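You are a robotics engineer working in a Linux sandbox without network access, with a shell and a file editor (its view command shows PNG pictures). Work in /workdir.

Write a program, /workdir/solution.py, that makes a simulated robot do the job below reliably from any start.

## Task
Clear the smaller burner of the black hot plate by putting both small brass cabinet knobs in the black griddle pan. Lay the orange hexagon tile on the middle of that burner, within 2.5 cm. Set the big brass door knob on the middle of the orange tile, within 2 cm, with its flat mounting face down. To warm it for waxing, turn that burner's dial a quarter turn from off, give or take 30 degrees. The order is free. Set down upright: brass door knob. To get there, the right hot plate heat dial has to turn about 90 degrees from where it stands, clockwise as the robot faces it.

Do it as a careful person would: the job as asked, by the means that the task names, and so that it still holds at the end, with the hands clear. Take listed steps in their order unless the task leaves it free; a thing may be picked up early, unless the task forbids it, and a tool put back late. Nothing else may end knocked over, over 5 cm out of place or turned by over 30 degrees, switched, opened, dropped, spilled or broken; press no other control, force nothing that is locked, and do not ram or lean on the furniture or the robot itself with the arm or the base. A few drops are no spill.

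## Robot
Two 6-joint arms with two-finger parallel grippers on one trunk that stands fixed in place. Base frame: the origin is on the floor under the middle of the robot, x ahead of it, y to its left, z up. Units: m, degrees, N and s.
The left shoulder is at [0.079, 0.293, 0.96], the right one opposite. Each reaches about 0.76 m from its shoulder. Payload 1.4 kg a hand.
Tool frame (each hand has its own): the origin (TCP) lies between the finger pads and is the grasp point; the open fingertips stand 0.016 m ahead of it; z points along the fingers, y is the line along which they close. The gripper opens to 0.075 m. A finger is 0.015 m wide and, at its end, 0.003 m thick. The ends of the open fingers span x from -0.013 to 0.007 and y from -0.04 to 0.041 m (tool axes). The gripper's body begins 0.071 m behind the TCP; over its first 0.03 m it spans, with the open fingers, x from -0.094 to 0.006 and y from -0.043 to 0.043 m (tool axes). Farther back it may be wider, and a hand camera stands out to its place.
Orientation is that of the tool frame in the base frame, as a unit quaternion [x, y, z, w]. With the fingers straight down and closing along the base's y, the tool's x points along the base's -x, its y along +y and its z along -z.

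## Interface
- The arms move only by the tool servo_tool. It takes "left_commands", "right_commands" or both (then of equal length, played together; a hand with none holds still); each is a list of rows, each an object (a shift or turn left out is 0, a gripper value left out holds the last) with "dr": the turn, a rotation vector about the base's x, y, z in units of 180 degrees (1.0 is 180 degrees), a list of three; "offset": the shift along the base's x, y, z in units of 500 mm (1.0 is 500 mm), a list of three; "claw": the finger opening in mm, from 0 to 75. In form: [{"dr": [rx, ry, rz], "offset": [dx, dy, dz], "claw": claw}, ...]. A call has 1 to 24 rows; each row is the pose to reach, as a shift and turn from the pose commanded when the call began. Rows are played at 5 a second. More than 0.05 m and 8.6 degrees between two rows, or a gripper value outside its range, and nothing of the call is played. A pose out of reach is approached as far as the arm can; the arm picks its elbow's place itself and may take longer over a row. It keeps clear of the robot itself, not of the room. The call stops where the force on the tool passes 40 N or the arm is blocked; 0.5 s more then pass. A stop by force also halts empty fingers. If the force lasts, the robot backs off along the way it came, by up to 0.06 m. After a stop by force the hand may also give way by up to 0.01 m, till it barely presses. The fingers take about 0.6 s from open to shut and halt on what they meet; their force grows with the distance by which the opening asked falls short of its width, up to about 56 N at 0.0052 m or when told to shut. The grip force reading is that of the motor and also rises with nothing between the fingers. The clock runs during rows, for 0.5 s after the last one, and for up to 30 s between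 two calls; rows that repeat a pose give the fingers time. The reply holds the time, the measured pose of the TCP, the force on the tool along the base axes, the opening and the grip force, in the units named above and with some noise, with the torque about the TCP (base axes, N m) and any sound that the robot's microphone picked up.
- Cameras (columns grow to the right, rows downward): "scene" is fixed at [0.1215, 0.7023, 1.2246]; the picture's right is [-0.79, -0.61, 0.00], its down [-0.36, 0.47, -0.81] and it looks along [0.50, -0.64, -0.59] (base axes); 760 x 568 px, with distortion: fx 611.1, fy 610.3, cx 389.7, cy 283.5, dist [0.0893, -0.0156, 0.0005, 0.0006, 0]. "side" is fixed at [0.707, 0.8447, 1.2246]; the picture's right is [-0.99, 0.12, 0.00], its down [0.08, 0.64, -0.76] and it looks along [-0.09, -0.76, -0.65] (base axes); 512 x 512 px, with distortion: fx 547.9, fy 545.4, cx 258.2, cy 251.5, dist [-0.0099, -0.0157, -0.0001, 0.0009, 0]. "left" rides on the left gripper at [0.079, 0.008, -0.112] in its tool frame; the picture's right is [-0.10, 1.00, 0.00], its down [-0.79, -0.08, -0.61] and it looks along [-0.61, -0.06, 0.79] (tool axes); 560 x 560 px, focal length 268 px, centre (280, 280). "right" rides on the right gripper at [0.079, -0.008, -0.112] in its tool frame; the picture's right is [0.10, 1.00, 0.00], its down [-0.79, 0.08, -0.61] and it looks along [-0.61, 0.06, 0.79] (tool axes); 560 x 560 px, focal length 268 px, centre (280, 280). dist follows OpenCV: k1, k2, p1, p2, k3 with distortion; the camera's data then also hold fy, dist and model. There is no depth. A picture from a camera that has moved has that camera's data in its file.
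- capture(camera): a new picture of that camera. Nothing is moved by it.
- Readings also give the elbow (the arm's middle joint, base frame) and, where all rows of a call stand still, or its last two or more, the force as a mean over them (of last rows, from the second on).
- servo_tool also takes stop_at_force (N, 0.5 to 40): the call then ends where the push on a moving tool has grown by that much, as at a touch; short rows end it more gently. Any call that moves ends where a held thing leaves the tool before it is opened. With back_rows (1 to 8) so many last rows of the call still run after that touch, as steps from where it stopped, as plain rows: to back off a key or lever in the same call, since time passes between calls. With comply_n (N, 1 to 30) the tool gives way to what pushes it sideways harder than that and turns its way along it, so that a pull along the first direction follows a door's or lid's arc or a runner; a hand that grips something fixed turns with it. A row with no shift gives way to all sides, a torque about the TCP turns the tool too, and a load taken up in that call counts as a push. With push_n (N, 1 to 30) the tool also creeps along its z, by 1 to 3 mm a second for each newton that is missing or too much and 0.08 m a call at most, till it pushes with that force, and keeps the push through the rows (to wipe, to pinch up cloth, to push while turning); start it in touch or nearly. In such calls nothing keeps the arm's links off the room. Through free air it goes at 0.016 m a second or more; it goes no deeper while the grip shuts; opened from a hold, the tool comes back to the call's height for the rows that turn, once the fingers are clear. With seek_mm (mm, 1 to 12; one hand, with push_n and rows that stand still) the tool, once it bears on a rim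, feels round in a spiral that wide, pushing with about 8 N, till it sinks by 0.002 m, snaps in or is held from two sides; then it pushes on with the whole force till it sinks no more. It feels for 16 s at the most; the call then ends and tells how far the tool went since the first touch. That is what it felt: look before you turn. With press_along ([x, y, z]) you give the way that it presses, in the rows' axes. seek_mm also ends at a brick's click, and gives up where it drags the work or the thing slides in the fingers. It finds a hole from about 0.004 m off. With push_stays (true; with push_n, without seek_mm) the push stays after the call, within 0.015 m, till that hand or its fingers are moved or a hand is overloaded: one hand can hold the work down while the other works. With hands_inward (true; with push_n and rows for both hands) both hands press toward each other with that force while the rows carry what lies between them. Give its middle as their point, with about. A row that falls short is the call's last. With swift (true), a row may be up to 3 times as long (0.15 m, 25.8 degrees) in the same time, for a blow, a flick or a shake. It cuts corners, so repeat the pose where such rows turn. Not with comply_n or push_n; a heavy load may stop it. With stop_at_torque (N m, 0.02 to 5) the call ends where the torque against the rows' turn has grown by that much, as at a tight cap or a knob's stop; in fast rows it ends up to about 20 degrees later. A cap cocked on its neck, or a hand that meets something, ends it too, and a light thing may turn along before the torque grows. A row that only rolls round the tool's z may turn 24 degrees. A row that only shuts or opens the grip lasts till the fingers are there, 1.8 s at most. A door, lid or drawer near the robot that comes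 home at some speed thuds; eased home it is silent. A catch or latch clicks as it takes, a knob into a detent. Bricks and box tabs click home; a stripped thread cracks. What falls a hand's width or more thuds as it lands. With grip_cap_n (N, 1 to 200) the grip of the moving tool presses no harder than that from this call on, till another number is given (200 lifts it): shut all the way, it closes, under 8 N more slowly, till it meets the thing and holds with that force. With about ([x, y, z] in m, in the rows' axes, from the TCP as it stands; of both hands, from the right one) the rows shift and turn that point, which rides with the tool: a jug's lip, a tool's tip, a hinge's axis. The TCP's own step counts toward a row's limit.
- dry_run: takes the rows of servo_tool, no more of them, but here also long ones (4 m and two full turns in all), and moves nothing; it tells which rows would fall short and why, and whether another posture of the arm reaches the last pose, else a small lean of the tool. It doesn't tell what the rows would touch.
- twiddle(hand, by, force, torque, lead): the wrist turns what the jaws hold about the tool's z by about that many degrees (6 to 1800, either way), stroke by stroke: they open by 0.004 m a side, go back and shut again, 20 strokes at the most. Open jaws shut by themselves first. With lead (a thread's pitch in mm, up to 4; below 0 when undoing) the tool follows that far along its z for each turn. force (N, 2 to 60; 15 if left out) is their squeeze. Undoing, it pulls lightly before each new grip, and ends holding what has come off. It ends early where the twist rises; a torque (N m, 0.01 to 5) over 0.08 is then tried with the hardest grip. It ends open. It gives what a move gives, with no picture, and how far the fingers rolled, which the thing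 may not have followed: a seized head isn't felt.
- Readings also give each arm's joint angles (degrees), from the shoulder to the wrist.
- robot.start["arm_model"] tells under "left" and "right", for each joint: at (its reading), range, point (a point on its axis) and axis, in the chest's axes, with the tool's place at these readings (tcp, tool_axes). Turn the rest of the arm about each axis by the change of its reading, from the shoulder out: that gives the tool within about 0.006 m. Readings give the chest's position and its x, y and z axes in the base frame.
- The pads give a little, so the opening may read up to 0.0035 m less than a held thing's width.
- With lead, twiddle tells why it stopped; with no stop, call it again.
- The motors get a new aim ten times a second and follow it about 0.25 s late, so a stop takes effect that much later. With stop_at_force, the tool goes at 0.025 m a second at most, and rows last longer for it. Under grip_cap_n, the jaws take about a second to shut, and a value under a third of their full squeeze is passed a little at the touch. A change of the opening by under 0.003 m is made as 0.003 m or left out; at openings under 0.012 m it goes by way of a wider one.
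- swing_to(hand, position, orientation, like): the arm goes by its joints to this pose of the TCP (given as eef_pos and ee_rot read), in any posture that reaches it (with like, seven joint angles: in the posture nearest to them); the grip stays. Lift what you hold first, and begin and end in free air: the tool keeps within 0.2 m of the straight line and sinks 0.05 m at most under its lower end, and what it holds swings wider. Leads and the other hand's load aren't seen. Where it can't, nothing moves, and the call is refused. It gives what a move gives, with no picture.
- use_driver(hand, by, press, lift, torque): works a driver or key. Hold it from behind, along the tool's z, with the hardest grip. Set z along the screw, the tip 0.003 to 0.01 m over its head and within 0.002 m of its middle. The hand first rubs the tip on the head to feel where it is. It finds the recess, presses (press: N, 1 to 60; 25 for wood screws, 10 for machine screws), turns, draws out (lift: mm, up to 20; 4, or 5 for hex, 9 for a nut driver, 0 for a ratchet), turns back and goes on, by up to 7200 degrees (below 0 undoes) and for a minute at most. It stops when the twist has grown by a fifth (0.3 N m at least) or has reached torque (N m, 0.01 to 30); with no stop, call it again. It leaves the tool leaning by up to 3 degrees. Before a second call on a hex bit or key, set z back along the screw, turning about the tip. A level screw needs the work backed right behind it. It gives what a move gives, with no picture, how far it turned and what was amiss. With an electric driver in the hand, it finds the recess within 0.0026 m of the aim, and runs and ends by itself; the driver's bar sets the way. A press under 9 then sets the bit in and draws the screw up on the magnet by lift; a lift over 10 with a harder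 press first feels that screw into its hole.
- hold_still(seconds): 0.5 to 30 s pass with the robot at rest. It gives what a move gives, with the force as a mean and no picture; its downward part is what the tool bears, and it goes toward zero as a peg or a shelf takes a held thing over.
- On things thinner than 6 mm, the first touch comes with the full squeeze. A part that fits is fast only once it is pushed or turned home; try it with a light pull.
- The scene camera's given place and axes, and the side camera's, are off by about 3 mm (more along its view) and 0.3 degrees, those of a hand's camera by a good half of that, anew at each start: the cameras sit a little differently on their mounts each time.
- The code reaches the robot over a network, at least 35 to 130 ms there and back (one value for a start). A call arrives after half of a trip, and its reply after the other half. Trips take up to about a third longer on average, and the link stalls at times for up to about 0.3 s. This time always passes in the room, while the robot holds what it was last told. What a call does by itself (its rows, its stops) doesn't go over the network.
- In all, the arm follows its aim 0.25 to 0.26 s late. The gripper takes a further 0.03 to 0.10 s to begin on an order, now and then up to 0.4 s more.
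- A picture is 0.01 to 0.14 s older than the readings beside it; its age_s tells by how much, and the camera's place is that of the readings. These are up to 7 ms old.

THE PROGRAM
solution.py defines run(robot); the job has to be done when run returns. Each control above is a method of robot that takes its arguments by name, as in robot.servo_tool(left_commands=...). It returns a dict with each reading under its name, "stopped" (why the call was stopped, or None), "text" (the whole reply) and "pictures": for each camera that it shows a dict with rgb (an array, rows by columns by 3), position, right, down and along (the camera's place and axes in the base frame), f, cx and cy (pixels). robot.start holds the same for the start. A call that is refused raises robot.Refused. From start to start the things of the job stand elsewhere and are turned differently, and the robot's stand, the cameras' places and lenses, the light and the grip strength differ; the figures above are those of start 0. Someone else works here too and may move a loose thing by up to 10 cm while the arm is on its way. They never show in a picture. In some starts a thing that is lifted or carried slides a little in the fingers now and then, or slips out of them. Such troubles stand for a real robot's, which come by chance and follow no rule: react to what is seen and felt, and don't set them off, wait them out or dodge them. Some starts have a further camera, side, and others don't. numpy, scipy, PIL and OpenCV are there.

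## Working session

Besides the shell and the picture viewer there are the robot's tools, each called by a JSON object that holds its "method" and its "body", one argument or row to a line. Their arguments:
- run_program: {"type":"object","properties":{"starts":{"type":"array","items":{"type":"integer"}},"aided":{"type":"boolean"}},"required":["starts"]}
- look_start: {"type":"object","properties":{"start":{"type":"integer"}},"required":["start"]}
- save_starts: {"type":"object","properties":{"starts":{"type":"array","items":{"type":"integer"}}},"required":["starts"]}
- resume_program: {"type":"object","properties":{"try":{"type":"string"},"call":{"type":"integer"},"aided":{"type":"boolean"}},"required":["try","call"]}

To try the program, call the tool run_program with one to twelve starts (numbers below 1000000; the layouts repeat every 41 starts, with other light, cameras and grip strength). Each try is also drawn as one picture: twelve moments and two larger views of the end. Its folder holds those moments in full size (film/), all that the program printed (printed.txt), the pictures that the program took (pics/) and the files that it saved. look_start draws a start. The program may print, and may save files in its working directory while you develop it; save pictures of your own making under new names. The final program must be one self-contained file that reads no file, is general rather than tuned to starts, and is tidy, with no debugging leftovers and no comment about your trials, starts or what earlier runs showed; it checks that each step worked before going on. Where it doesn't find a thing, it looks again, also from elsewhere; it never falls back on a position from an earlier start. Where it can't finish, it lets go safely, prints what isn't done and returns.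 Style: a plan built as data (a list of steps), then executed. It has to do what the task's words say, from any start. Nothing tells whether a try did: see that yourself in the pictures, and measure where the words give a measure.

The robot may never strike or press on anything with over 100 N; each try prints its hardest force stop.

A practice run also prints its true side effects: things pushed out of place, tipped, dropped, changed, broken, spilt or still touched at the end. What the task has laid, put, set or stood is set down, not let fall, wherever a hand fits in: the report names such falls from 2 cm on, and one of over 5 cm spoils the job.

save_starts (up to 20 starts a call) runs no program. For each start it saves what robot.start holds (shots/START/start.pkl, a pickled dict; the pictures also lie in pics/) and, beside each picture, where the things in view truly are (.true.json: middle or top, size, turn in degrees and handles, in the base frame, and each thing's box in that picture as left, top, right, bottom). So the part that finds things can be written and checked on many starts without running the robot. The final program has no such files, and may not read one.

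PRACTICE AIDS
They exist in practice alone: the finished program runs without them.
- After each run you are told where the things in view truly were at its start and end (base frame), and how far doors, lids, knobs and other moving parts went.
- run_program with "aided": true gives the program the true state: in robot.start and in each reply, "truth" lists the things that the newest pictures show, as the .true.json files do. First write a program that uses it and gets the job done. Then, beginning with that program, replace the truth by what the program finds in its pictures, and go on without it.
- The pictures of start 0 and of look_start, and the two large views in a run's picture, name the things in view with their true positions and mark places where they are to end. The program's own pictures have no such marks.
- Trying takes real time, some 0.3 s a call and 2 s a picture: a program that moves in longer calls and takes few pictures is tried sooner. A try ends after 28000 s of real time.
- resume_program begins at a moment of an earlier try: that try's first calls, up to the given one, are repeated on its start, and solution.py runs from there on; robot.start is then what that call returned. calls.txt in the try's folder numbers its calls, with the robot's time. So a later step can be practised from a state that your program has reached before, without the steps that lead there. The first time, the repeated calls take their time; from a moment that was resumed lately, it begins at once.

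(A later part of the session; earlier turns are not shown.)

```bash
cd /workdir/dev; wc -l p*.py; cat p1.py p2.py p3.py
```

```text
  103 p1.py
  177 p2.py
   47 p3.py
  136 p4.py
  190 p5.py
  120 p6.py
  236 p7.py
 1009 total
"""Clear the small burner, lay the tile on it, stand the door knob on the tile and turn the burner's dial.

Lengths are in metres and angles in degrees. Positions are in the robot's base frame unless said otherwise.
"""
from dataclasses import dataclass, field

import cv2
import numpy as np
from scipy.optimize import least_squares, minimize
from scipy.spatial.transform import Rotation

X, Y, Z = np.eye(3)


class Trouble(Exception):
    """A step did not go as planned."""


# ---------------------------------------------------------------- geometry and arm kinematics

SIDES = {"left": 1, "right": -1}
UPPER_ARM, FOREARM, WRIST_LINK, WRIST_KINK = 0.264, 0.2522, 0.074, 13.76
WRIST_TO_TCP = np.array([0.044, 0.0, 0.1663])
JOINT_LOW = np.array([-100.0, -85.0, 7.0, -86.0, -86.0, -116.0])
JOINT_HIGH = np.array([100.0, 116.5, 135.0, 86.0, 86.0, 116.0])


def turn(axis, degrees):
    """Rotation matrices about axis 0, 1 or 2, one for each angle."""
    angle = np.radians(degrees)
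    matrix = np.zeros(np.shape(angle) + (3, 3))
    i, j = (axis + 1) % 3, (axis + 2) % 3
    matrix[..., axis, axis] = 1
    matrix[..., i, i] = matrix[..., j, j] = np.cos(angle)
    matrix[..., j, i] = np.sin(angle)
    matrix[..., i, j] = -np.sin(angle)
    return matrix


def spin(vector):
    """The rotation matrix of a rotation vector in degrees."""
    return Rotation.from_rotvec(vector, degrees=True).as_matrix()


def spin_between(start, end):
    """The rotation vector in degrees that turns the axes start into the axes end."""
    return Rotation.from_matrix(end @ np.swapaxes(start, -1, -2)).as_rotvec(degrees=True)


def attitude(heading, pitch, roll=0.0):
    """Tool axes for fingers that point along heading, pitch below level; at roll 0 they close level."""
    return turn(2, heading) @ turn(1, 90 + np.asarray(pitch)) @ turn(2, roll)


def level(heading):
    return turn(2, heading)[..., 0]


def heading_of(vector):
    return np.degrees(np.arctan2(vector[..., 1], vector[..., 0]))


def flat_distance(a, b):
    return np.linalg.norm((np.asarray(a) - b)[..., :2], axis=-1)


def arm_base(side):
    return np.array([0.06, 0.3 * SIDES[side], 0.96])


def skeleton(side, joints):
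    """Shoulder, elbow, first wrist joint, second wrist joint and the tool's axes."""
    swivel, lift, bend, nod, wag, roll = np.moveaxis(np.asarray(joints, float), -1, 0)
    plane = turn(2, swivel)
    hand = plane @ turn(1, lift + bend + WRIST_KINK + nod)
    shoulder = arm_base(side) + 0.02 * plane[..., 0]
    elbow = shoulder + UPPER_ARM * (plane @ turn(1, lift))[..., 2]
    wrist = elbow + FOREARM * (plane @ turn(1, lift + bend))[..., 2]
    return shoulder, elbow, wrist, wrist + WRIST_LINK * hand[..., 2], hand @ turn(0, wag) @ turn(2, roll)


def forward(side, joints):
    """The TCP and the tool's axes at these joint angles."""
    *_, wrist, axes = skeleton(side, joints)
    return wrist + axes @ WRIST_TO_TCP, axes


def inverse(side, tcp, axes):
    """Joint angles for tool poses, and how much farther the arm could stretch (below 0: out of reach)."""
    wrist = tcp - axes @ WRIST_TO_TCP - arm_base(side)
    swivel = heading_of(wrist)
    rest = turn(2, -swivel) @ axes
    slope = np.arctan2(rest[..., 0, 2], rest[..., 2, 2]) % (2 * np.pi)
    wag = -np.arcsin(np.clip(rest[..., 1, 2], -1, 1))
    roll = np.arctan2(rest[..., 1, 0], rest[..., 1, 1])
    out = np.hypot(wrist[..., 0], wrist[..., 1]) - 0.02 - WRIST_LINK * np.sin(slope)
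    up = wrist[..., 2] - WRIST_LINK * np.cos(slope)
    span = np.hypot(out, up)
    bend = np.arccos(np.clip((span ** 2 - UPPER_ARM ** 2 - FOREARM ** 2) / (2 * UPPER_ARM * FOREARM), -1, 1))
    lift = np.arctan2(out, up) % (2 * np.pi) - np.arctan2(FOREARM * np.sin(bend), UPPER_ARM + FOREARM * np.cos(bend))
    nod = slope - lift - bend - np.radians(WRIST_KINK)
    joints = np.stack([swivel, *np.degrees([lift, bend, nod, wag, roll])], -1)
    return joints, UPPER_ARM + FOREARM - span


# ---------------------------------------------------------------- pictures

NEAR, FAR, ALL_ROUND = 1, -1, 0
DARK, BRIGHT, EITHER = 1, -1, 0


class View:
    """A picture without lens distortion, its camera's place (eye) and axes (right, down, along as columns)."""

    def __init__(self, picture):
        self.focal = np.array([picture["f"], picture.get("fy", picture["f"])])
        self.middle = np.array([picture["cx"], picture["cy"]]) - 0.5
        lens = np.array([[self.focal[0], 0, self.middle[0]], [0, self.focal[1], self.middle[1]], [0, 0, 1]])
        dist = np.array(picture.get("dist", np.zeros(5)), float)
        rgb = np.ascontiguousarray(picture["rgb"][..., :3], np.uint8)
        self.size = np.array(rgb.shape[1::-1])
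        inside = cv2.undistort(np.full(rgb.shape[:2], 255, np.uint8), lens, dist) // 250
        self.free = cv2.erode(inside, np.ones((7, 7), np.uint8), borderValue=0)
        self.eye = np.array(picture["position"], float)
        self.axes = Rotation.from_matrix(np.transpose([picture["right"], picture["down"], picture["along"]])).as_matrix()
        rgb = cv2.GaussianBlur(cv2.undistort(rgb, lens, dist).astype(np.float32), (0, 0), 0.6)
        self.tone = np.sqrt(rgb.mean(-1) + 4)
        self.colours = self.colour_maps(rgb); self.rgb = rgb
        self.plain = (1 - sum(self.colours.values())) * (rgb.max(-1) < 240)

    @staticmethod
    def colour_maps(rgb):
        """How surely each pixel is brass or orange, once the light's colour cast is taken out."""
        high = rgb.max(-1)
        grey = (high < 245) & (high - rgb.min(-1) < 0.33 * high)
        white = rgb[grey & (high >= np.percentile(high[grey], 75))].mean(0)
        red, green, blue = np.moveaxis(rgb / white, -1, 0)
        warm = np.clip(((red - blue) / (red + 0.08) - 0.16) / 0.24, 0, 1)
        yellow = np.clip(((green - blue) / np.maximum(red - blue, 0.01) - 0.42) / 0.14, 0, 1)
        return {"brass": warm * yellow * (green < 1.05 * red), "orange": warm * (1 - yellow) * (green > 0.3 * red)}

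    def pixels(self, points, eye=None, axes=None):
        """Where points show; those behind the camera land far outside the picture."""
        local = (points - (self.eye if eye is None else eye)) @ (self.axes if axes is None else axes)
        depth = local[..., 2:]
        return np.where(depth > 0.01, local[..., :2] / np.maximum(depth, 0.01) * self.focal + self.middle, -1e4)

    def rays(self, pixels):
        flat = (pixels - self.middle) / self.focal
        return np.concatenate([flat, np.ones_like(flat[..., :1])], -1) @ self.axes.T

    def at_height(self, pixel, height):
        ray = self.rays(pixel)
        return self.eye + ray * (height - self.eye[2]) / min(ray[2], -1e-3)

    def sample(self, image, pixels):
        """The image at these pixels; beyond the picture its border, which is never free."""
        column, row = np.moveaxis(np.clip(np.rint(pixels), 0, self.size - 1).astype(int), -1, 0)
        return image[row, column]

    def cover(self, points):
        """Leave out what the convex hull of these points hides."""
        pixels = self.pixels(points)
        pixels = pixels[np.abs(pixels).max(-1) < 9e3]
        if len(pixels) > 2:
            cv2.fillConvexPoly(self.free, cv2.convexHull(pixels.astype(np.int32)), 0)

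    def edge_field(self, blur):
        """For each pixel the way toward the brighter side, and the edge's way without that sign (angle doubled)."""
        grey = cv2.GaussianBlur(self.tone, (0, 0), 1.0)
        slope = (cv2.Sobel(grey, -1, 1, 0) + 1j * cv2.Sobel(grey, -1, 0, 1)) / 8
        way = slope / (np.abs(slope) + 1e-6)
        crest = cv2.Canny(np.int16(slope.real * 1000), np.int16(slope.imag * 1000), 60, 120, L2gradient=True) > 0
        strength = np.minimum(np.abs(slope), 0.5) * crest * self.free
        parts = np.stack([way * strength, way ** 2 * strength], -1).astype(np.complex64)
        return cv2.GaussianBlur(parts.view(np.float32), (0, 0), blur).view(np.complex64)

    def nearest_edges(self, marks, reach):
        """How far the best edge lies outside each traced mark, in pixels, and how much it counts."""
        steps = np.arange(-reach - 1, reach + 1.01, 0.5)
        pixels, outward, contrast = marks[:, None, :2], marks[:, None, 2:4], marks[:, 4:]
        profile = 0
        for shift in (-2, 0, 2):
            places = (pixels + steps[:, None] * outward + shift * outward[..., ::-1] * [-1, 1]).astype(np.float32)
            profile = profile + cv2.remap(self.tone, places, None, cv2.INTER_LINEAR, borderMode=cv2.BORDER_REPLICATE) / 3
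        rise = profile[:, 2:] - profile[:, :-2]
        rise = np.where(contrast == EITHER, np.abs(rise), rise * contrast)
        before, here, after = rise[:, :-2], rise[:, 1:-1], rise[:, 2:]
        merit = here * (here >= before) * (here >= after) * np.exp(-0.5 * (steps[2:-2] / reach) ** 2)
        best = np.arange(len(marks)), merit.argmax(1)
        fine = 0.25 * (before[best] - after[best]) / np.minimum(before[best] - 2 * here[best] + after[best], -1e-6)
        found = merit[best] > 0
        return steps[2:-2][best[1]] + fine * found, np.clip((here[best] - 0.12) / 0.4, 0, 1) * found


def grid(*axes):
    return np.stack(np.meshgrid(*axes, indexing="ij"), -1).reshape(-1, len(axes))


def circle(radius, height=0.0, count=16):
    return radius * level(np.arange(count) * 360 / count) + height * Z


def rectangle(front, back, right, left, height=0.0):
    return np.array([(front, right, height), (back, right, height), (back, left, height), (front, left, height)])


def placed(points, poses):
    """Points of a thing's own frame, for poses given as x, y, z and heading."""
    poses = np.asarray(poses, float)
    return points @ np.swapaxes(turn(2, poses[..., 3]), -1, -2) + poses[..., None, :3]


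def outline(corners, shows=ALL_ROUND, inside=EITHER, spacing=0.01, closed=True):
    """Marks along a level polygon that runs anticlockwise.

    Each holds a point, one just ahead of it, on which side of the thing it shows and how the inside looks.
    """
    corners = np.asarray(corners, float)
    marks = []
    for start, end in list(zip(corners, np.roll(corners, -1, 0)))[:None if closed else -1]:
        length = np.linalg.norm(end - start)
        count = max(int(length / spacing), 1)
        for part in (np.arange(count) + 0.5) / count:
            point = start + part * (end - start)
            marks.append([*point, *(point + 0.0005 * (end - start) / length), shows, inside])
    return np.array(marks)


def trace(marks, poses, view, eye=None, axes=None):
    """For each pose and mark: its pixel (far outside if it does not show), the way outward and the inside's look."""
    points, ahead = placed(marks[:, :3], poses), placed(marks[:, 3:6], poses)
    way, sight = ahead - points, (view.eye if eye is None else eye) - points
    shown = (way[..., 1] * sight[..., 0] - way[..., 0] * sight[..., 1]) * marks[:, 6] >= 0
    pixels = view.pixels(points, eye, axes)
    outward = (view.pixels(ahead, eye, axes) - pixels)[..., ::-1] * [-1, 1]
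    outward /= np.linalg.norm(outward, axis=-1, keepdims=True) + 1e-9
    return np.dstack([np.where(shown[..., None], pixels, -1e4), outward, np.broadcast_to(marks[:, 7], shown.shape)])


def edge_scores(views, draw, trials, blur):
    """For each trial, how well the marks that draw(view, trials) traces lie on edges."""
    scores = np.zeros(len(trials))
    for view in views:
        ways = view.edge_field(blur)
        for batch in np.array_split(np.arange(len(trials)), len(trials) // 1000 + 1):
            marks = draw(view, trials[batch])
            back = marks[..., 2] - 1j * marks[..., 3]
            seen = view.sample(ways, marks[..., :2])
            match = np.where(marks[..., 4] == EITHER, seen[..., 1] * back ** 2, seen[..., 0] * back * marks[..., 4])
            scores[batch] += match.real.sum(-1)
    return scores


def fit_edges(views, draw, prior, spread, guess, reaches=(6, 4, 2.5, 2), noise=1.5):
    """Fit values, with a prior and its covariance, so that the traced marks lie on edges.

    Returns the values, their covariance, how many marks found an edge and how many were in sight.
    """
    values = np.array(guess, float)
    firmness = np.linalg.inv(spread)
    nudges = np.sqrt(np.diag(spread)) / 100
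    for reach in reaches:
        slopes, misses, weights = [np.zeros((0, len(values)))], [np.zeros(0)], [np.zeros(0)]
        for view in views:
            marks = draw(view, values + np.r_[[0 * nudges], np.diag(nudges)])
            marks = marks[:, view.sample(view.free, marks[..., :2]).all(0)]
            if marks.size:
                miss, weight = view.nearest_edges(marks[0], reach)
                slopes.append(((marks[1:, :, :2] - marks[0, :, :2]) * marks[0, :, 2:4]).sum(-1).T / nudges)
                misses.append(miss)
                weights.append(weight)
        slopes, misses, weights = np.concatenate(slopes), np.concatenate(misses), np.concatenate(weights)
        change = np.zeros(len(values))
        for width in np.maximum(reach / np.array([1, 2, 3, 3]), 1):
            trust = weights / (1 + ((misses - slopes @ change) / width) ** 2) ** 2
            covariance = np.linalg.inv(slopes.T * trust @ slopes / noise ** 2 + firmness)
            change = covariance @ (slopes.T @ (trust * misses) / noise ** 2 + firmness @ (prior - values))
        values = values + change
    return values, covariance, trust.sum(), len(trust)


# ---------------------------------------------------------------- clearance

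def hand_balls(opening):
    """Balls (x, y, z, radius; tool axes) that cover the hand; each radius includes the room it should keep."""
    body = [(0.086, 0.0, -0.122, 0.021), (0.02, 0.0, -0.12, 0.01), (0.05, 0.0, -0.12, 0.01)]
    body += [(-0.044, 0.0, z, 0.036) for z in (-0.11, -0.15, -0.185)]
    body += [(x, y, z, 0.005) for x in (0.006, -0.044, -0.094) for y in (-0.043, 0, 0.043) for z in (-0.071, -0.09)]
    finger = np.array([(x, y, 0.016 - back, 0.04 * back) for back in (0.0, 0.012, 0.025, 0.04, 0.058, 0.076)
                       for x in (0.006, -0.008 - back / 2, -0.008 - back) for y in (0, 0.003 + 0.28 * back)])
    finger[:, 1] += opening / 2
    return np.r_[body, finger, finger * [1, -1, 1, 1]]


@dataclass
class Solid:
    """An upright box (two half sizes), cylinder (one) or tube (with a hollow) that the arms keep clear of."""
    centre: np.ndarray
    half: tuple
    top: float
    heading: float = 0.0
    hollow: float = 0.0

    def rim_distance(self, points):
        """The level distance of points from the outline, below 0 inside."""
        local = (points - self.centre) @ turn(2, self.heading)[:, :2]
        if len(self.half) == 2:
            over = np.abs(local) - self.half
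            return np.linalg.norm(np.maximum(over, 0), axis=-1) + np.minimum(over.max(-1), 0)
        radius = np.linalg.norm(local, axis=-1)
        return np.maximum(radius - self.half[0], self.hollow - radius) if self.hollow else radius - self.half[0]

    def distance(self, points):
        aside, above = self.rim_distance(points), points[..., 2] - self.top
        return np.hypot(np.maximum(aside, 0), np.maximum(above, 0)) + np.minimum(np.maximum(aside, above), 0)


def clearance(side, joints, balls, solids):
    """The least room between the arm, with these balls on its tool, and the solids."""
    shoulder, elbow, wrist, knuckle, axes = skeleton(side, joints)
    tool = (knuckle + axes @ WRIST_TO_TCP)[..., None, :] + balls[:, :3] @ np.swapaxes(axes, -1, -2)
    links = [(wrist + knuckle) / 2, wrist, elbow, (shoulder + elbow) / 2]
    links += [wrist + (elbow - wrist) * part for part in (0.25, 0.5, 0.75)]
    points = np.concatenate([tool, np.stack(links, -2)], -2)
    radii = np.r_[balls[:, 3], [0.06] * len(links)]
    return np.min([(solid.distance(points) - radii).min(-1) for solid in solids], axis=0)
```

```bash
cd /workdir/dev; cat p4.py p5.py
```

```text
# ---------------------------------------------------------------- driving an arm

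FRICTION_LAG = np.array([0.2, 0.8, 0.35, 0.3, 0.22, 0.22])
STILL = np.array([0.3, 0.3, 0.3, 0.4, 0.4, 0.5])
SOFTNESS = np.array([0.8, 0.8, 0.6, 4.0, 4.0, 4.0])


class Arm:
    """One arm, driven by its true joint angles: the read ones plus the offsets that the pictures reveal."""

    def __init__(self, robot, side):
        self.robot, self.side = robot, side
        self.reply = robot.start
        self.offset = np.zeros(6)
        self.sag = np.zeros(6)
        self.sense = np.zeros(6)
        self.load = 0.0
        self.aim = self.read_pose()
        self.target = self.read_joints()

    def reading(self, name):
        return self.reply[f"{self.side}_{name}"]

    def read_pose(self):
        return np.array(self.reading("eef_pos")), Rotation.from_quat(self.reading("ee_rot")).as_matrix()

    def read_joints(self):
        angles, mirror = self.reading("joint angles"), -SIDES[self.side]
        return np.array([mirror * angles[0], angles[1], angles[3] - WRIST_KINK, angles[4],
                         mirror * (angles[5] - 90), mirror * angles[6]])

    def opening(self):
        return self.reading("gripper_width")

    def joints(self):
        return self.read_joints() + self.offset

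    def pose(self):
        """Where the TCP and the tool's axes truly are."""
        tcp, axes = self.read_pose()
        read_tcp, read_axes = forward(self.side, self.read_joints())
        true_tcp, true_axes = forward(self.side, self.joints())
        return tcp + true_tcp - read_tcp, true_axes @ read_axes.T @ axes

    def goal(self):
        """The pose that the arm was last sent to."""
        return forward(self.side, self.target + self.offset)

    def solve(self, tcp, axes):
        """True joint angles for poses, with the elbow kept short of its stretched end."""
        joints, _ = inverse(self.side, tcp, axes)
        short = np.maximum(JOINT_LOW[2] + self.offset[2] - joints[..., 2], 0)
        return joints + short[..., None] * [0, -0.49, 1, -0.51, 0, 0]

    def follow(self, path, claw=None, load=None, learn=True, **options):
        """Play true joint angles as rows, leading each joint by its friction, its sag and the load (N) taken on."""
        poses = []
        loads = np.linspace(self.load, self.load if load is None else load, len(path) + 1)[1:]
        for target, self.load in zip(np.asarray(path) - self.offset, loads):
            self.sense = np.clip(self.sense + (target - self.target) / STILL, -1, 1)
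            self.target = target
            levers = (forward(self.side, target + np.degrees(0.001) * np.eye(6))[0] - forward(self.side, target)[0])[:, 2] / 0.001
            droop = self.sag + self.load * levers * SOFTNESS
            command = target + droop + FRICTION_LAG * self.sense
            command[2] = max(command[2], JOINT_LOW[2] - 1)
            command = np.clip(command, JOINT_LOW - 1.4, JOINT_HIGH + 1.4)
            poses.append(forward(self.side, command))
        for first in range(0, len(poses), 24):
            rows = [{"offset": ((tcp - self.aim[0]) / 0.5).tolist(), "dr": (spin_between(self.aim[1], axes) / 180).tolist()}
                    for tcp, axes in poses[first:first + 24]]
            if claw is not None:
                rows[0]["claw"] = float(claw) * 1000
            try:
                self.reply = self.robot.servo_tool(**{f"{self.side}_commands": rows}, **options)
            except self.robot.Refused as refusal:
                self.target = self.read_joints()
                raise Trouble(f"a move of the {self.side} arm was refused: {refusal}") from refusal
            self.aim = poses[first + len(rows) - 1]
            if self.reply["stopped"]:
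                self.aim, self.target, self.sense = self.read_pose(), self.read_joints(), np.zeros(6)
                raise Trouble(f"the {self.side} arm was stopped: {self.reply['stopped']}")
        if learn:
            lag = command - self.read_joints() - droop
            slack = FRICTION_LAG * (1 - np.abs(self.sense))
            surplus = lag - FRICTION_LAG * self.sense
            self.sag = self.sag + 0.5 * (surplus - np.clip(surplus, -slack, slack))

    def swing(self, joints, **options):
        """Go to true joint angles, all joints in step."""
        start = self.target + self.offset
        tcp, axes = forward(self.side, np.linspace(start, joints, 21))
        rows = 20 * max(np.linalg.norm(np.diff(tcp, axis=0), axis=1).max() / 0.03,
                        np.linalg.norm(spin_between(axes[:-1], axes[1:]), axis=1).max() / 6.5)
        self.follow(start + eased(rows)[:, None] * (joints - start), **options)

    def straight(self, tcp, axes=None, step=0.008):
        """True joint angles along a straight line to a pose."""
        start, start_axes = self.goal()
        twist = np.zeros(3) if axes is None else spin_between(start_axes, axes)
        parts = eased(max(np.linalg.norm(tcp - start) / step, np.linalg.norm(twist) / 4))[:, None]
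        return self.solve(start + parts * (tcp - start), spin(parts * twist) @ start_axes)

    def glide(self, tcp, axes=None, step=0.008, **options):
        self.follow(self.straight(tcp, axes, step), **options)

    def settle(self, tcp, axes, tolerance=0.0015, limit=0.03, tries=4):
        """Take out what is left of the error, mostly with the light joints. Returns the last error."""
        for _ in range(tries):
            now, now_axes = self.pose()
            if np.linalg.norm(tcp - now) < tolerance:
                break
            if np.linalg.norm(tcp - now) > limit:
                raise Trouble(f"the {self.side} hand did not get to its place")
            joints = self.joints()
            base, base_axes = forward(self.side, joints)
            moved, moved_axes = forward(self.side, joints + 0.1 * np.eye(6))
            effect = np.c_[(moved - base) * 1000, spin_between(base_axes, moved_axes) * 0.6].T * 10
            error = np.r_[(tcp - now) * 1000, spin_between(now_axes, axes) * 0.6]
            effort = np.diag([0.6, 2.0, 0.6, 0.3, 0.3, 0.2])
            change = np.linalg.lstsq(np.r_[effect, effort], np.r_[error, np.zeros(6)], rcond=None)[0]
            change = np.clip(change, -2.5, 2.5)
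            self.target = self.read_joints()
            self.follow(joints + [[0.5], [1.0]] * change)
        return tcp - self.pose()[0]

    def grip(self, opening, force=200):
        self.follow([self.target + self.offset] * 4, claw=opening, learn=False, grip_cap_n=force)


def eased(rows):
    """Parts of a move, from just above 0 to 1, that slow down toward the end; none is longer than 1 / rows."""
    count = int(rows * 1.2) + 2
    speed = np.minimum(np.arange(count, 0, -1) / 3, 1) * np.minimum(np.arange(1, count + 1) / 2, 1)
    return np.cumsum(speed) / speed.sum()


# ---------------------------------------------------------------- the work place

# Heights are above the counter. The hot plate's own frame starts under the middle of its smaller burner,
# with x away from the dials and y toward the bigger burner.
COUNTER_HEIGHT = 0.44
PLATE_TOP, RING_TOP, BURNER_TOP, PAN_FLOOR, PAN_TOP = 0.0616, 0.0655, 0.075, 0.0795, 0.091
BURNER_RADIUS, RING_RADIUS, PAN_RADIUS, PAN_FLOOR_RADIUS = 0.0725, 0.0805, 0.125, 0.103
BIG_BURNER = np.array([0.0, 0.25, 0.0])
PLATE_LID = rectangle(-0.1248, 0.1238, -0.124, 0.374, PLATE_TOP)
PLATE_FOOT = rectangle(-0.1348, 0.1217, -0.1226, 0.373, 0.0097)
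LANDMARKS = {
    "plate": np.r_[outline(PLATE_LID, FAR, DARK), outline(PLATE_FOOT, NEAR, DARK, closed=False),
                   outline(PLATE_FOOT[[3, 0]], NEAR, BRIGHT, closed=False),
                   outline(circle(RING_RADIUS, RING_TOP, 72), NEAR, BRIGHT)],
    "pan": np.r_[outline(circle(PAN_RADIUS, PAN_TOP, 72), FAR), outline(circle(PAN_RADIUS, PAN_TOP, 36), NEAR, BRIGHT, 1)],
    "counter": outline([0.9 * Y, 0 * Y], inside=BRIGHT, closed=False),
    "counter's end": outline([0 * X, 0.45 * X], inside=BRIGHT, closed=False),
}
# Where the poses of the landmarks and the errors of the cameras and joints stand among the fitted values.
SLOTS = {"plate": [0, 1, 2, 3], "pan": [4, 5, 2, 3], "counter": [6, 7, 2, 8], "counter's end": [6, 7, 2, 8],
         "scene": np.arange(9, 15), "side": np.arange(15, 21), "left": np.arange(21, 27), "right": np.arange(27, 33)}
POSE_DOUBT = [0.015, 0.015, 0.003, 3.0, 0.01, 0.01, 0.01, 0.01, 1.0]
CAMERA_DOUBT = [0.004] * 3 + [0.3] * 3
JOINT_DOUBT = [1.5, 1.5, 2.0, 2.5, 2.5, 3.0]
JOINT_DRIFT = [0.15, 0.15, 0.15, 0.25, 0.25, 0.25]
FIRST_SPREAD = np.diag(np.r_[POSE_DOUBT, CAMERA_DOUBT, CAMERA_DOUBT, JOINT_DOUBT, JOINT_DOUBT] ** 2)


def hand_hulls(opening):
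    """Convex sets of points (tool axes) round the fingers and the gripper's body."""
    finger = np.array([[0.008, -0.001, 0.018], [-0.014, -0.001, 0.018], [0.008, 0.005, 0.018], [0.008, -0.001, -0.066],
                       [0.008, 0.03, -0.066], [0.008, 0.03, -0.05], [-0.085, -0.001, -0.055], [-0.085, 0.02, -0.055]])
    finger += opening / 2 * Y
    return [finger, finger * [1, -1, 1], grid([0.008, -0.09], [-0.058, 0.058], [-0.057, -0.085]),
            grid([0.0, -0.088], [-0.044, 0.044], [-0.08, -0.17])]


class Site:
    """The hot plate, the pan and the counter, fitted together with the errors of the cameras and the joints."""

    def __init__(self, robot, arms):
        self.robot, self.arms = robot, arms
        self.values = np.zeros(33)
        self.spread = FIRST_SPREAD.copy()
        self.fixed = [name for name in robot.start["pictures"] if name not in arms]

    def pose(self, landmark):
        return self.values[SLOTS[landmark]]

    def point(self, local, landmark="plate"):
        return placed(np.atleast_2d(local), self.pose(landmark)).reshape(np.shape(local))

    def local(self, points):
        """Points in the hot plate's own frame."""
        pose = self.pose("plate")
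        return (points - pose[:3]) @ turn(2, pose[3])

    def solids(self):
        """What stands in the arms' way, by name. An oven with things on it adjoins the counter's right end."""
        _, _, floor, heading = self.pose("plate")
        along, pan = self.pose("counter")[3], self.pose("pan")[:3]
        return {
            "counter": Solid(self.point([0.26, 0.7, 0], "counter"), (0.26, 0.7), floor, along),
            "oven": Solid(self.point([0.26, -0.3, 0], "counter"), (0.26, 0.3), floor + 0.3, along),
            "things on the oven": Solid(self.point([0.29, -0.3, 0], "counter"), (0.23, 0.295), floor + 0.47, along),
            "plate": Solid(self.point(PLATE_LID.mean(0)), tuple(np.ptp(PLATE_LID, axis=0)[:2] / 2), floor + PLATE_TOP, heading),
            "ring": Solid(self.point(0 * Z), (RING_RADIUS,), floor + RING_TOP),
            "burner": Solid(self.point(0 * Z), (BURNER_RADIUS,), floor + BURNER_TOP),
            "pan": Solid(pan, (PAN_FLOOR_RADIUS,), floor + PAN_FLOOR),
            "pan rim": Solid(pan, (PAN_RADIUS,), floor + PAN_TOP, hollow=PAN_FLOOR_RADIUS),
        }

    def view(self, camera, reply=None):
        """A new picture, placed as well as is known, with the arms masked out."""
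        reply = reply or self.robot.capture(camera=camera)
        view = View(reply["pictures"][camera])
        for arm in self.arms.values():
            arm.reply = reply
        view.camera, view.mount = camera, (view.eye, view.axes)
        if camera in self.arms:
            view.joints = self.arms[camera].read_joints()
            tcp, axes = forward(camera, view.joints)
            view.mount = (view.eye - tcp) @ axes, axes.T @ view.axes
        view.eye, view.axes = self.camera_pose(view, self.values)
        for side, arm in self.arms.items():
            tcp, axes = arm.pose()
            for hull in hand_hulls(arm.opening()):
                view.cover(tcp + hull @ axes.T)
            if side != camera:
                bones = skeleton(side, arm.joints())[:4]
                for ends in zip(bones, bones[1:]):
                    view.cover((np.array(ends)[:, None] + 0.06 * np.r_[np.eye(3), -np.eye(3)]).reshape(-1, 3))
        view.plain *= view.free
        return view

    def camera_pose(self, view, values):
        errors = values[..., SLOTS[view.camera]]
        eye, axes = view.mount
        if view.camera not in self.arms:
            return eye + errors[..., :3], spin(errors[..., 3:]) @ axes
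        tcp, tool = forward(view.camera, view.joints + errors)
        return tcp + tool @ eye, tool @ axes

    def in_sight(self, points, eye):
        """Which points neither the hot plate nor the pan hides from an eye."""
        way = (eye - points) / np.linalg.norm(eye - points, axis=-1, keepdims=True)
        rays = points + np.arange(0.01, 0.3, 0.01)[:, None, None] * way
        solids = self.solids()
        return np.min([solids[name].distance(rays).min(0) for name in ("plate", "pan", "pan rim")], axis=0) > -0.002

    def tracer(self, views, landmarks=LANDMARKS, thin=1):
        """A function that traces the landmarks in one of these views for trials of all the values."""
        marks = {(view, name): LANDMARKS[name][self.in_sight(self.point(LANDMARKS[name][:, :3], name), view.eye)][::thin]
                 for view in views for name in landmarks}

        def draw(view, trials):
            eye, axes = self.camera_pose(view, trials)
            return np.concatenate([trace(marks[view, name], trials[:, SLOTS[name]], view, eye[:, None], axes)
                                   for name in landmarks], axis=1)
        return draw

    def adopt(self, values, spread, views):
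        self.values, self.spread = values, spread
        for side, arm in self.arms.items():
            arm.offset = values[SLOTS[side]]
        for view in views:
            view.eye, view.axes = self.camera_pose(view, values)

    def align(self, view, landmarks):
        """Search as widely as the doubt goes for the values that explain a picture, then fit them.

        Returns the share of the marks in sight that found their edge.
        """
        draw, sketch = self.tracer([view], landmarks), self.tracer([view], landmarks, thin=3)
        random, root = np.random.default_rng(0), np.linalg.cholesky(self.spread)
        steps = np.zeros((1, len(self.values)))
        for blur, width, kept in ((8, 1.0, 400), (4, 0.3, 150), (2.5, 0.15, 60), (1.5, 0.08, 30)):
            steps = steps[random.integers(len(steps), size=5000)] + width * random.normal(size=(5000, len(self.values)))
            steps = steps[np.argsort(-edge_scores([view], sketch, self.values + steps @ root.T, blur))[:kept]]
        fits = [fit_edges([view], draw, self.values, self.spread, self.values + root @ step) for step in steps[::3]]
        values, spread, found, sought = max(fits, key=lambda fit: fit[2])
        self.adopt(values, spread, [view])
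        return found / (sought + 10)

    def refit(self, views, landmarks):
        """Fit all values afresh to these views."""
        prior = np.where(np.arange(len(self.values)) < len(POSE_DOUBT), self.values, 0)
        self.adopt(*fit_edges(views, self.tracer(views, landmarks), prior, FIRST_SPREAD, self.values, (4, 3, 2))[:2], views)

    def search(self, views, landmark, places):
        """Put a landmark at that one of these places in the hot plate's frame where its outline shows best."""
        poses = np.c_[self.point(places), np.full(len(places), self.pose("plate")[3])]
        scores = edge_scores(views, lambda view, trials: trace(LANDMARKS[landmark], trials, view), poses, 1.5)
        self.values[SLOTS[landmark]] = poses[scores.argmax()]

    def find_plate(self, views):
        body = np.r_[outline(PLATE_LID, FAR, DARK, 0.04), outline(PLATE_FOOT, NEAR, DARK, 0.04)]
        rings = np.r_[outline(circle(BURNER_RADIUS, BURNER_TOP, 12), spacing=1),
                      outline(circle(PAN_RADIUS, PAN_TOP) + BIG_BURNER, spacing=1)]
        poses = grid(np.arange(0.3, 0.85, 0.015), np.arange(-0.65, 0.5, 0.015), [COUNTER_HEIGHT], np.arange(-60, 61, 4))
        scores = edge_scores(views, lambda view, trials: trace(body, trials, view), poses, 5)
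        best = np.argsort(-scores)[:3000]
        scores = scores[best] + edge_scores(views, lambda view, trials: trace(rings, trials, view), poses[best], 4)
        self.values[SLOTS["plate"]] = poses[best[scores.argmax()]]
        self.values[SLOTS["pan"][:2]] = self.point(BIG_BURNER)[:2]

    def survey(self, fixed, hands):
        """Find the landmarks and the joints' offsets from scratch. Returns whether the pictures bear them out."""
        self.adopt(np.zeros(len(FIRST_SPREAD)), FIRST_SPREAD, fixed + hands)
        self.find_plate(fixed)
        shares = [self.align(view, ["plate"]) for view in fixed]
        self.search(fixed, "pan", BIG_BURNER + grid(*[np.arange(-0.06, 0.061, 0.003)] * 2, [0]))
        self.search(fixed, "counter", grid(np.arange(-0.45, -0.14, 0.002), [-0.3], [0]))
        self.refit(fixed, ["plate", "pan", "counter"])
        shares += [self.align(view, ["plate", "pan", "counter"]) for view in hands]
        self.search(fixed + hands, "counter's end", grid([self.local(self.pose("counter")[:3])[0]], np.arange(-0.8, -0.2, 0.002), [0]))
        self.refit(fixed + hands, LANDMARKS)
        self.shares = shares
        return np.mean(shares) > 0.4

    def update(self, view):
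        """Let a new picture of a hand's camera correct that arm's joint offsets, which drift as it moves."""
        slots = SLOTS[view.camera]
        spread = self.spread.copy()
        spread[slots, slots] += np.square(JOINT_DRIFT)
        values, spread, found, sought = fit_edges([view], self.tracer([view]), self.values, spread, self.values)
        self.adopt(values, spread, [view])
        return found / (sought + 10)
```

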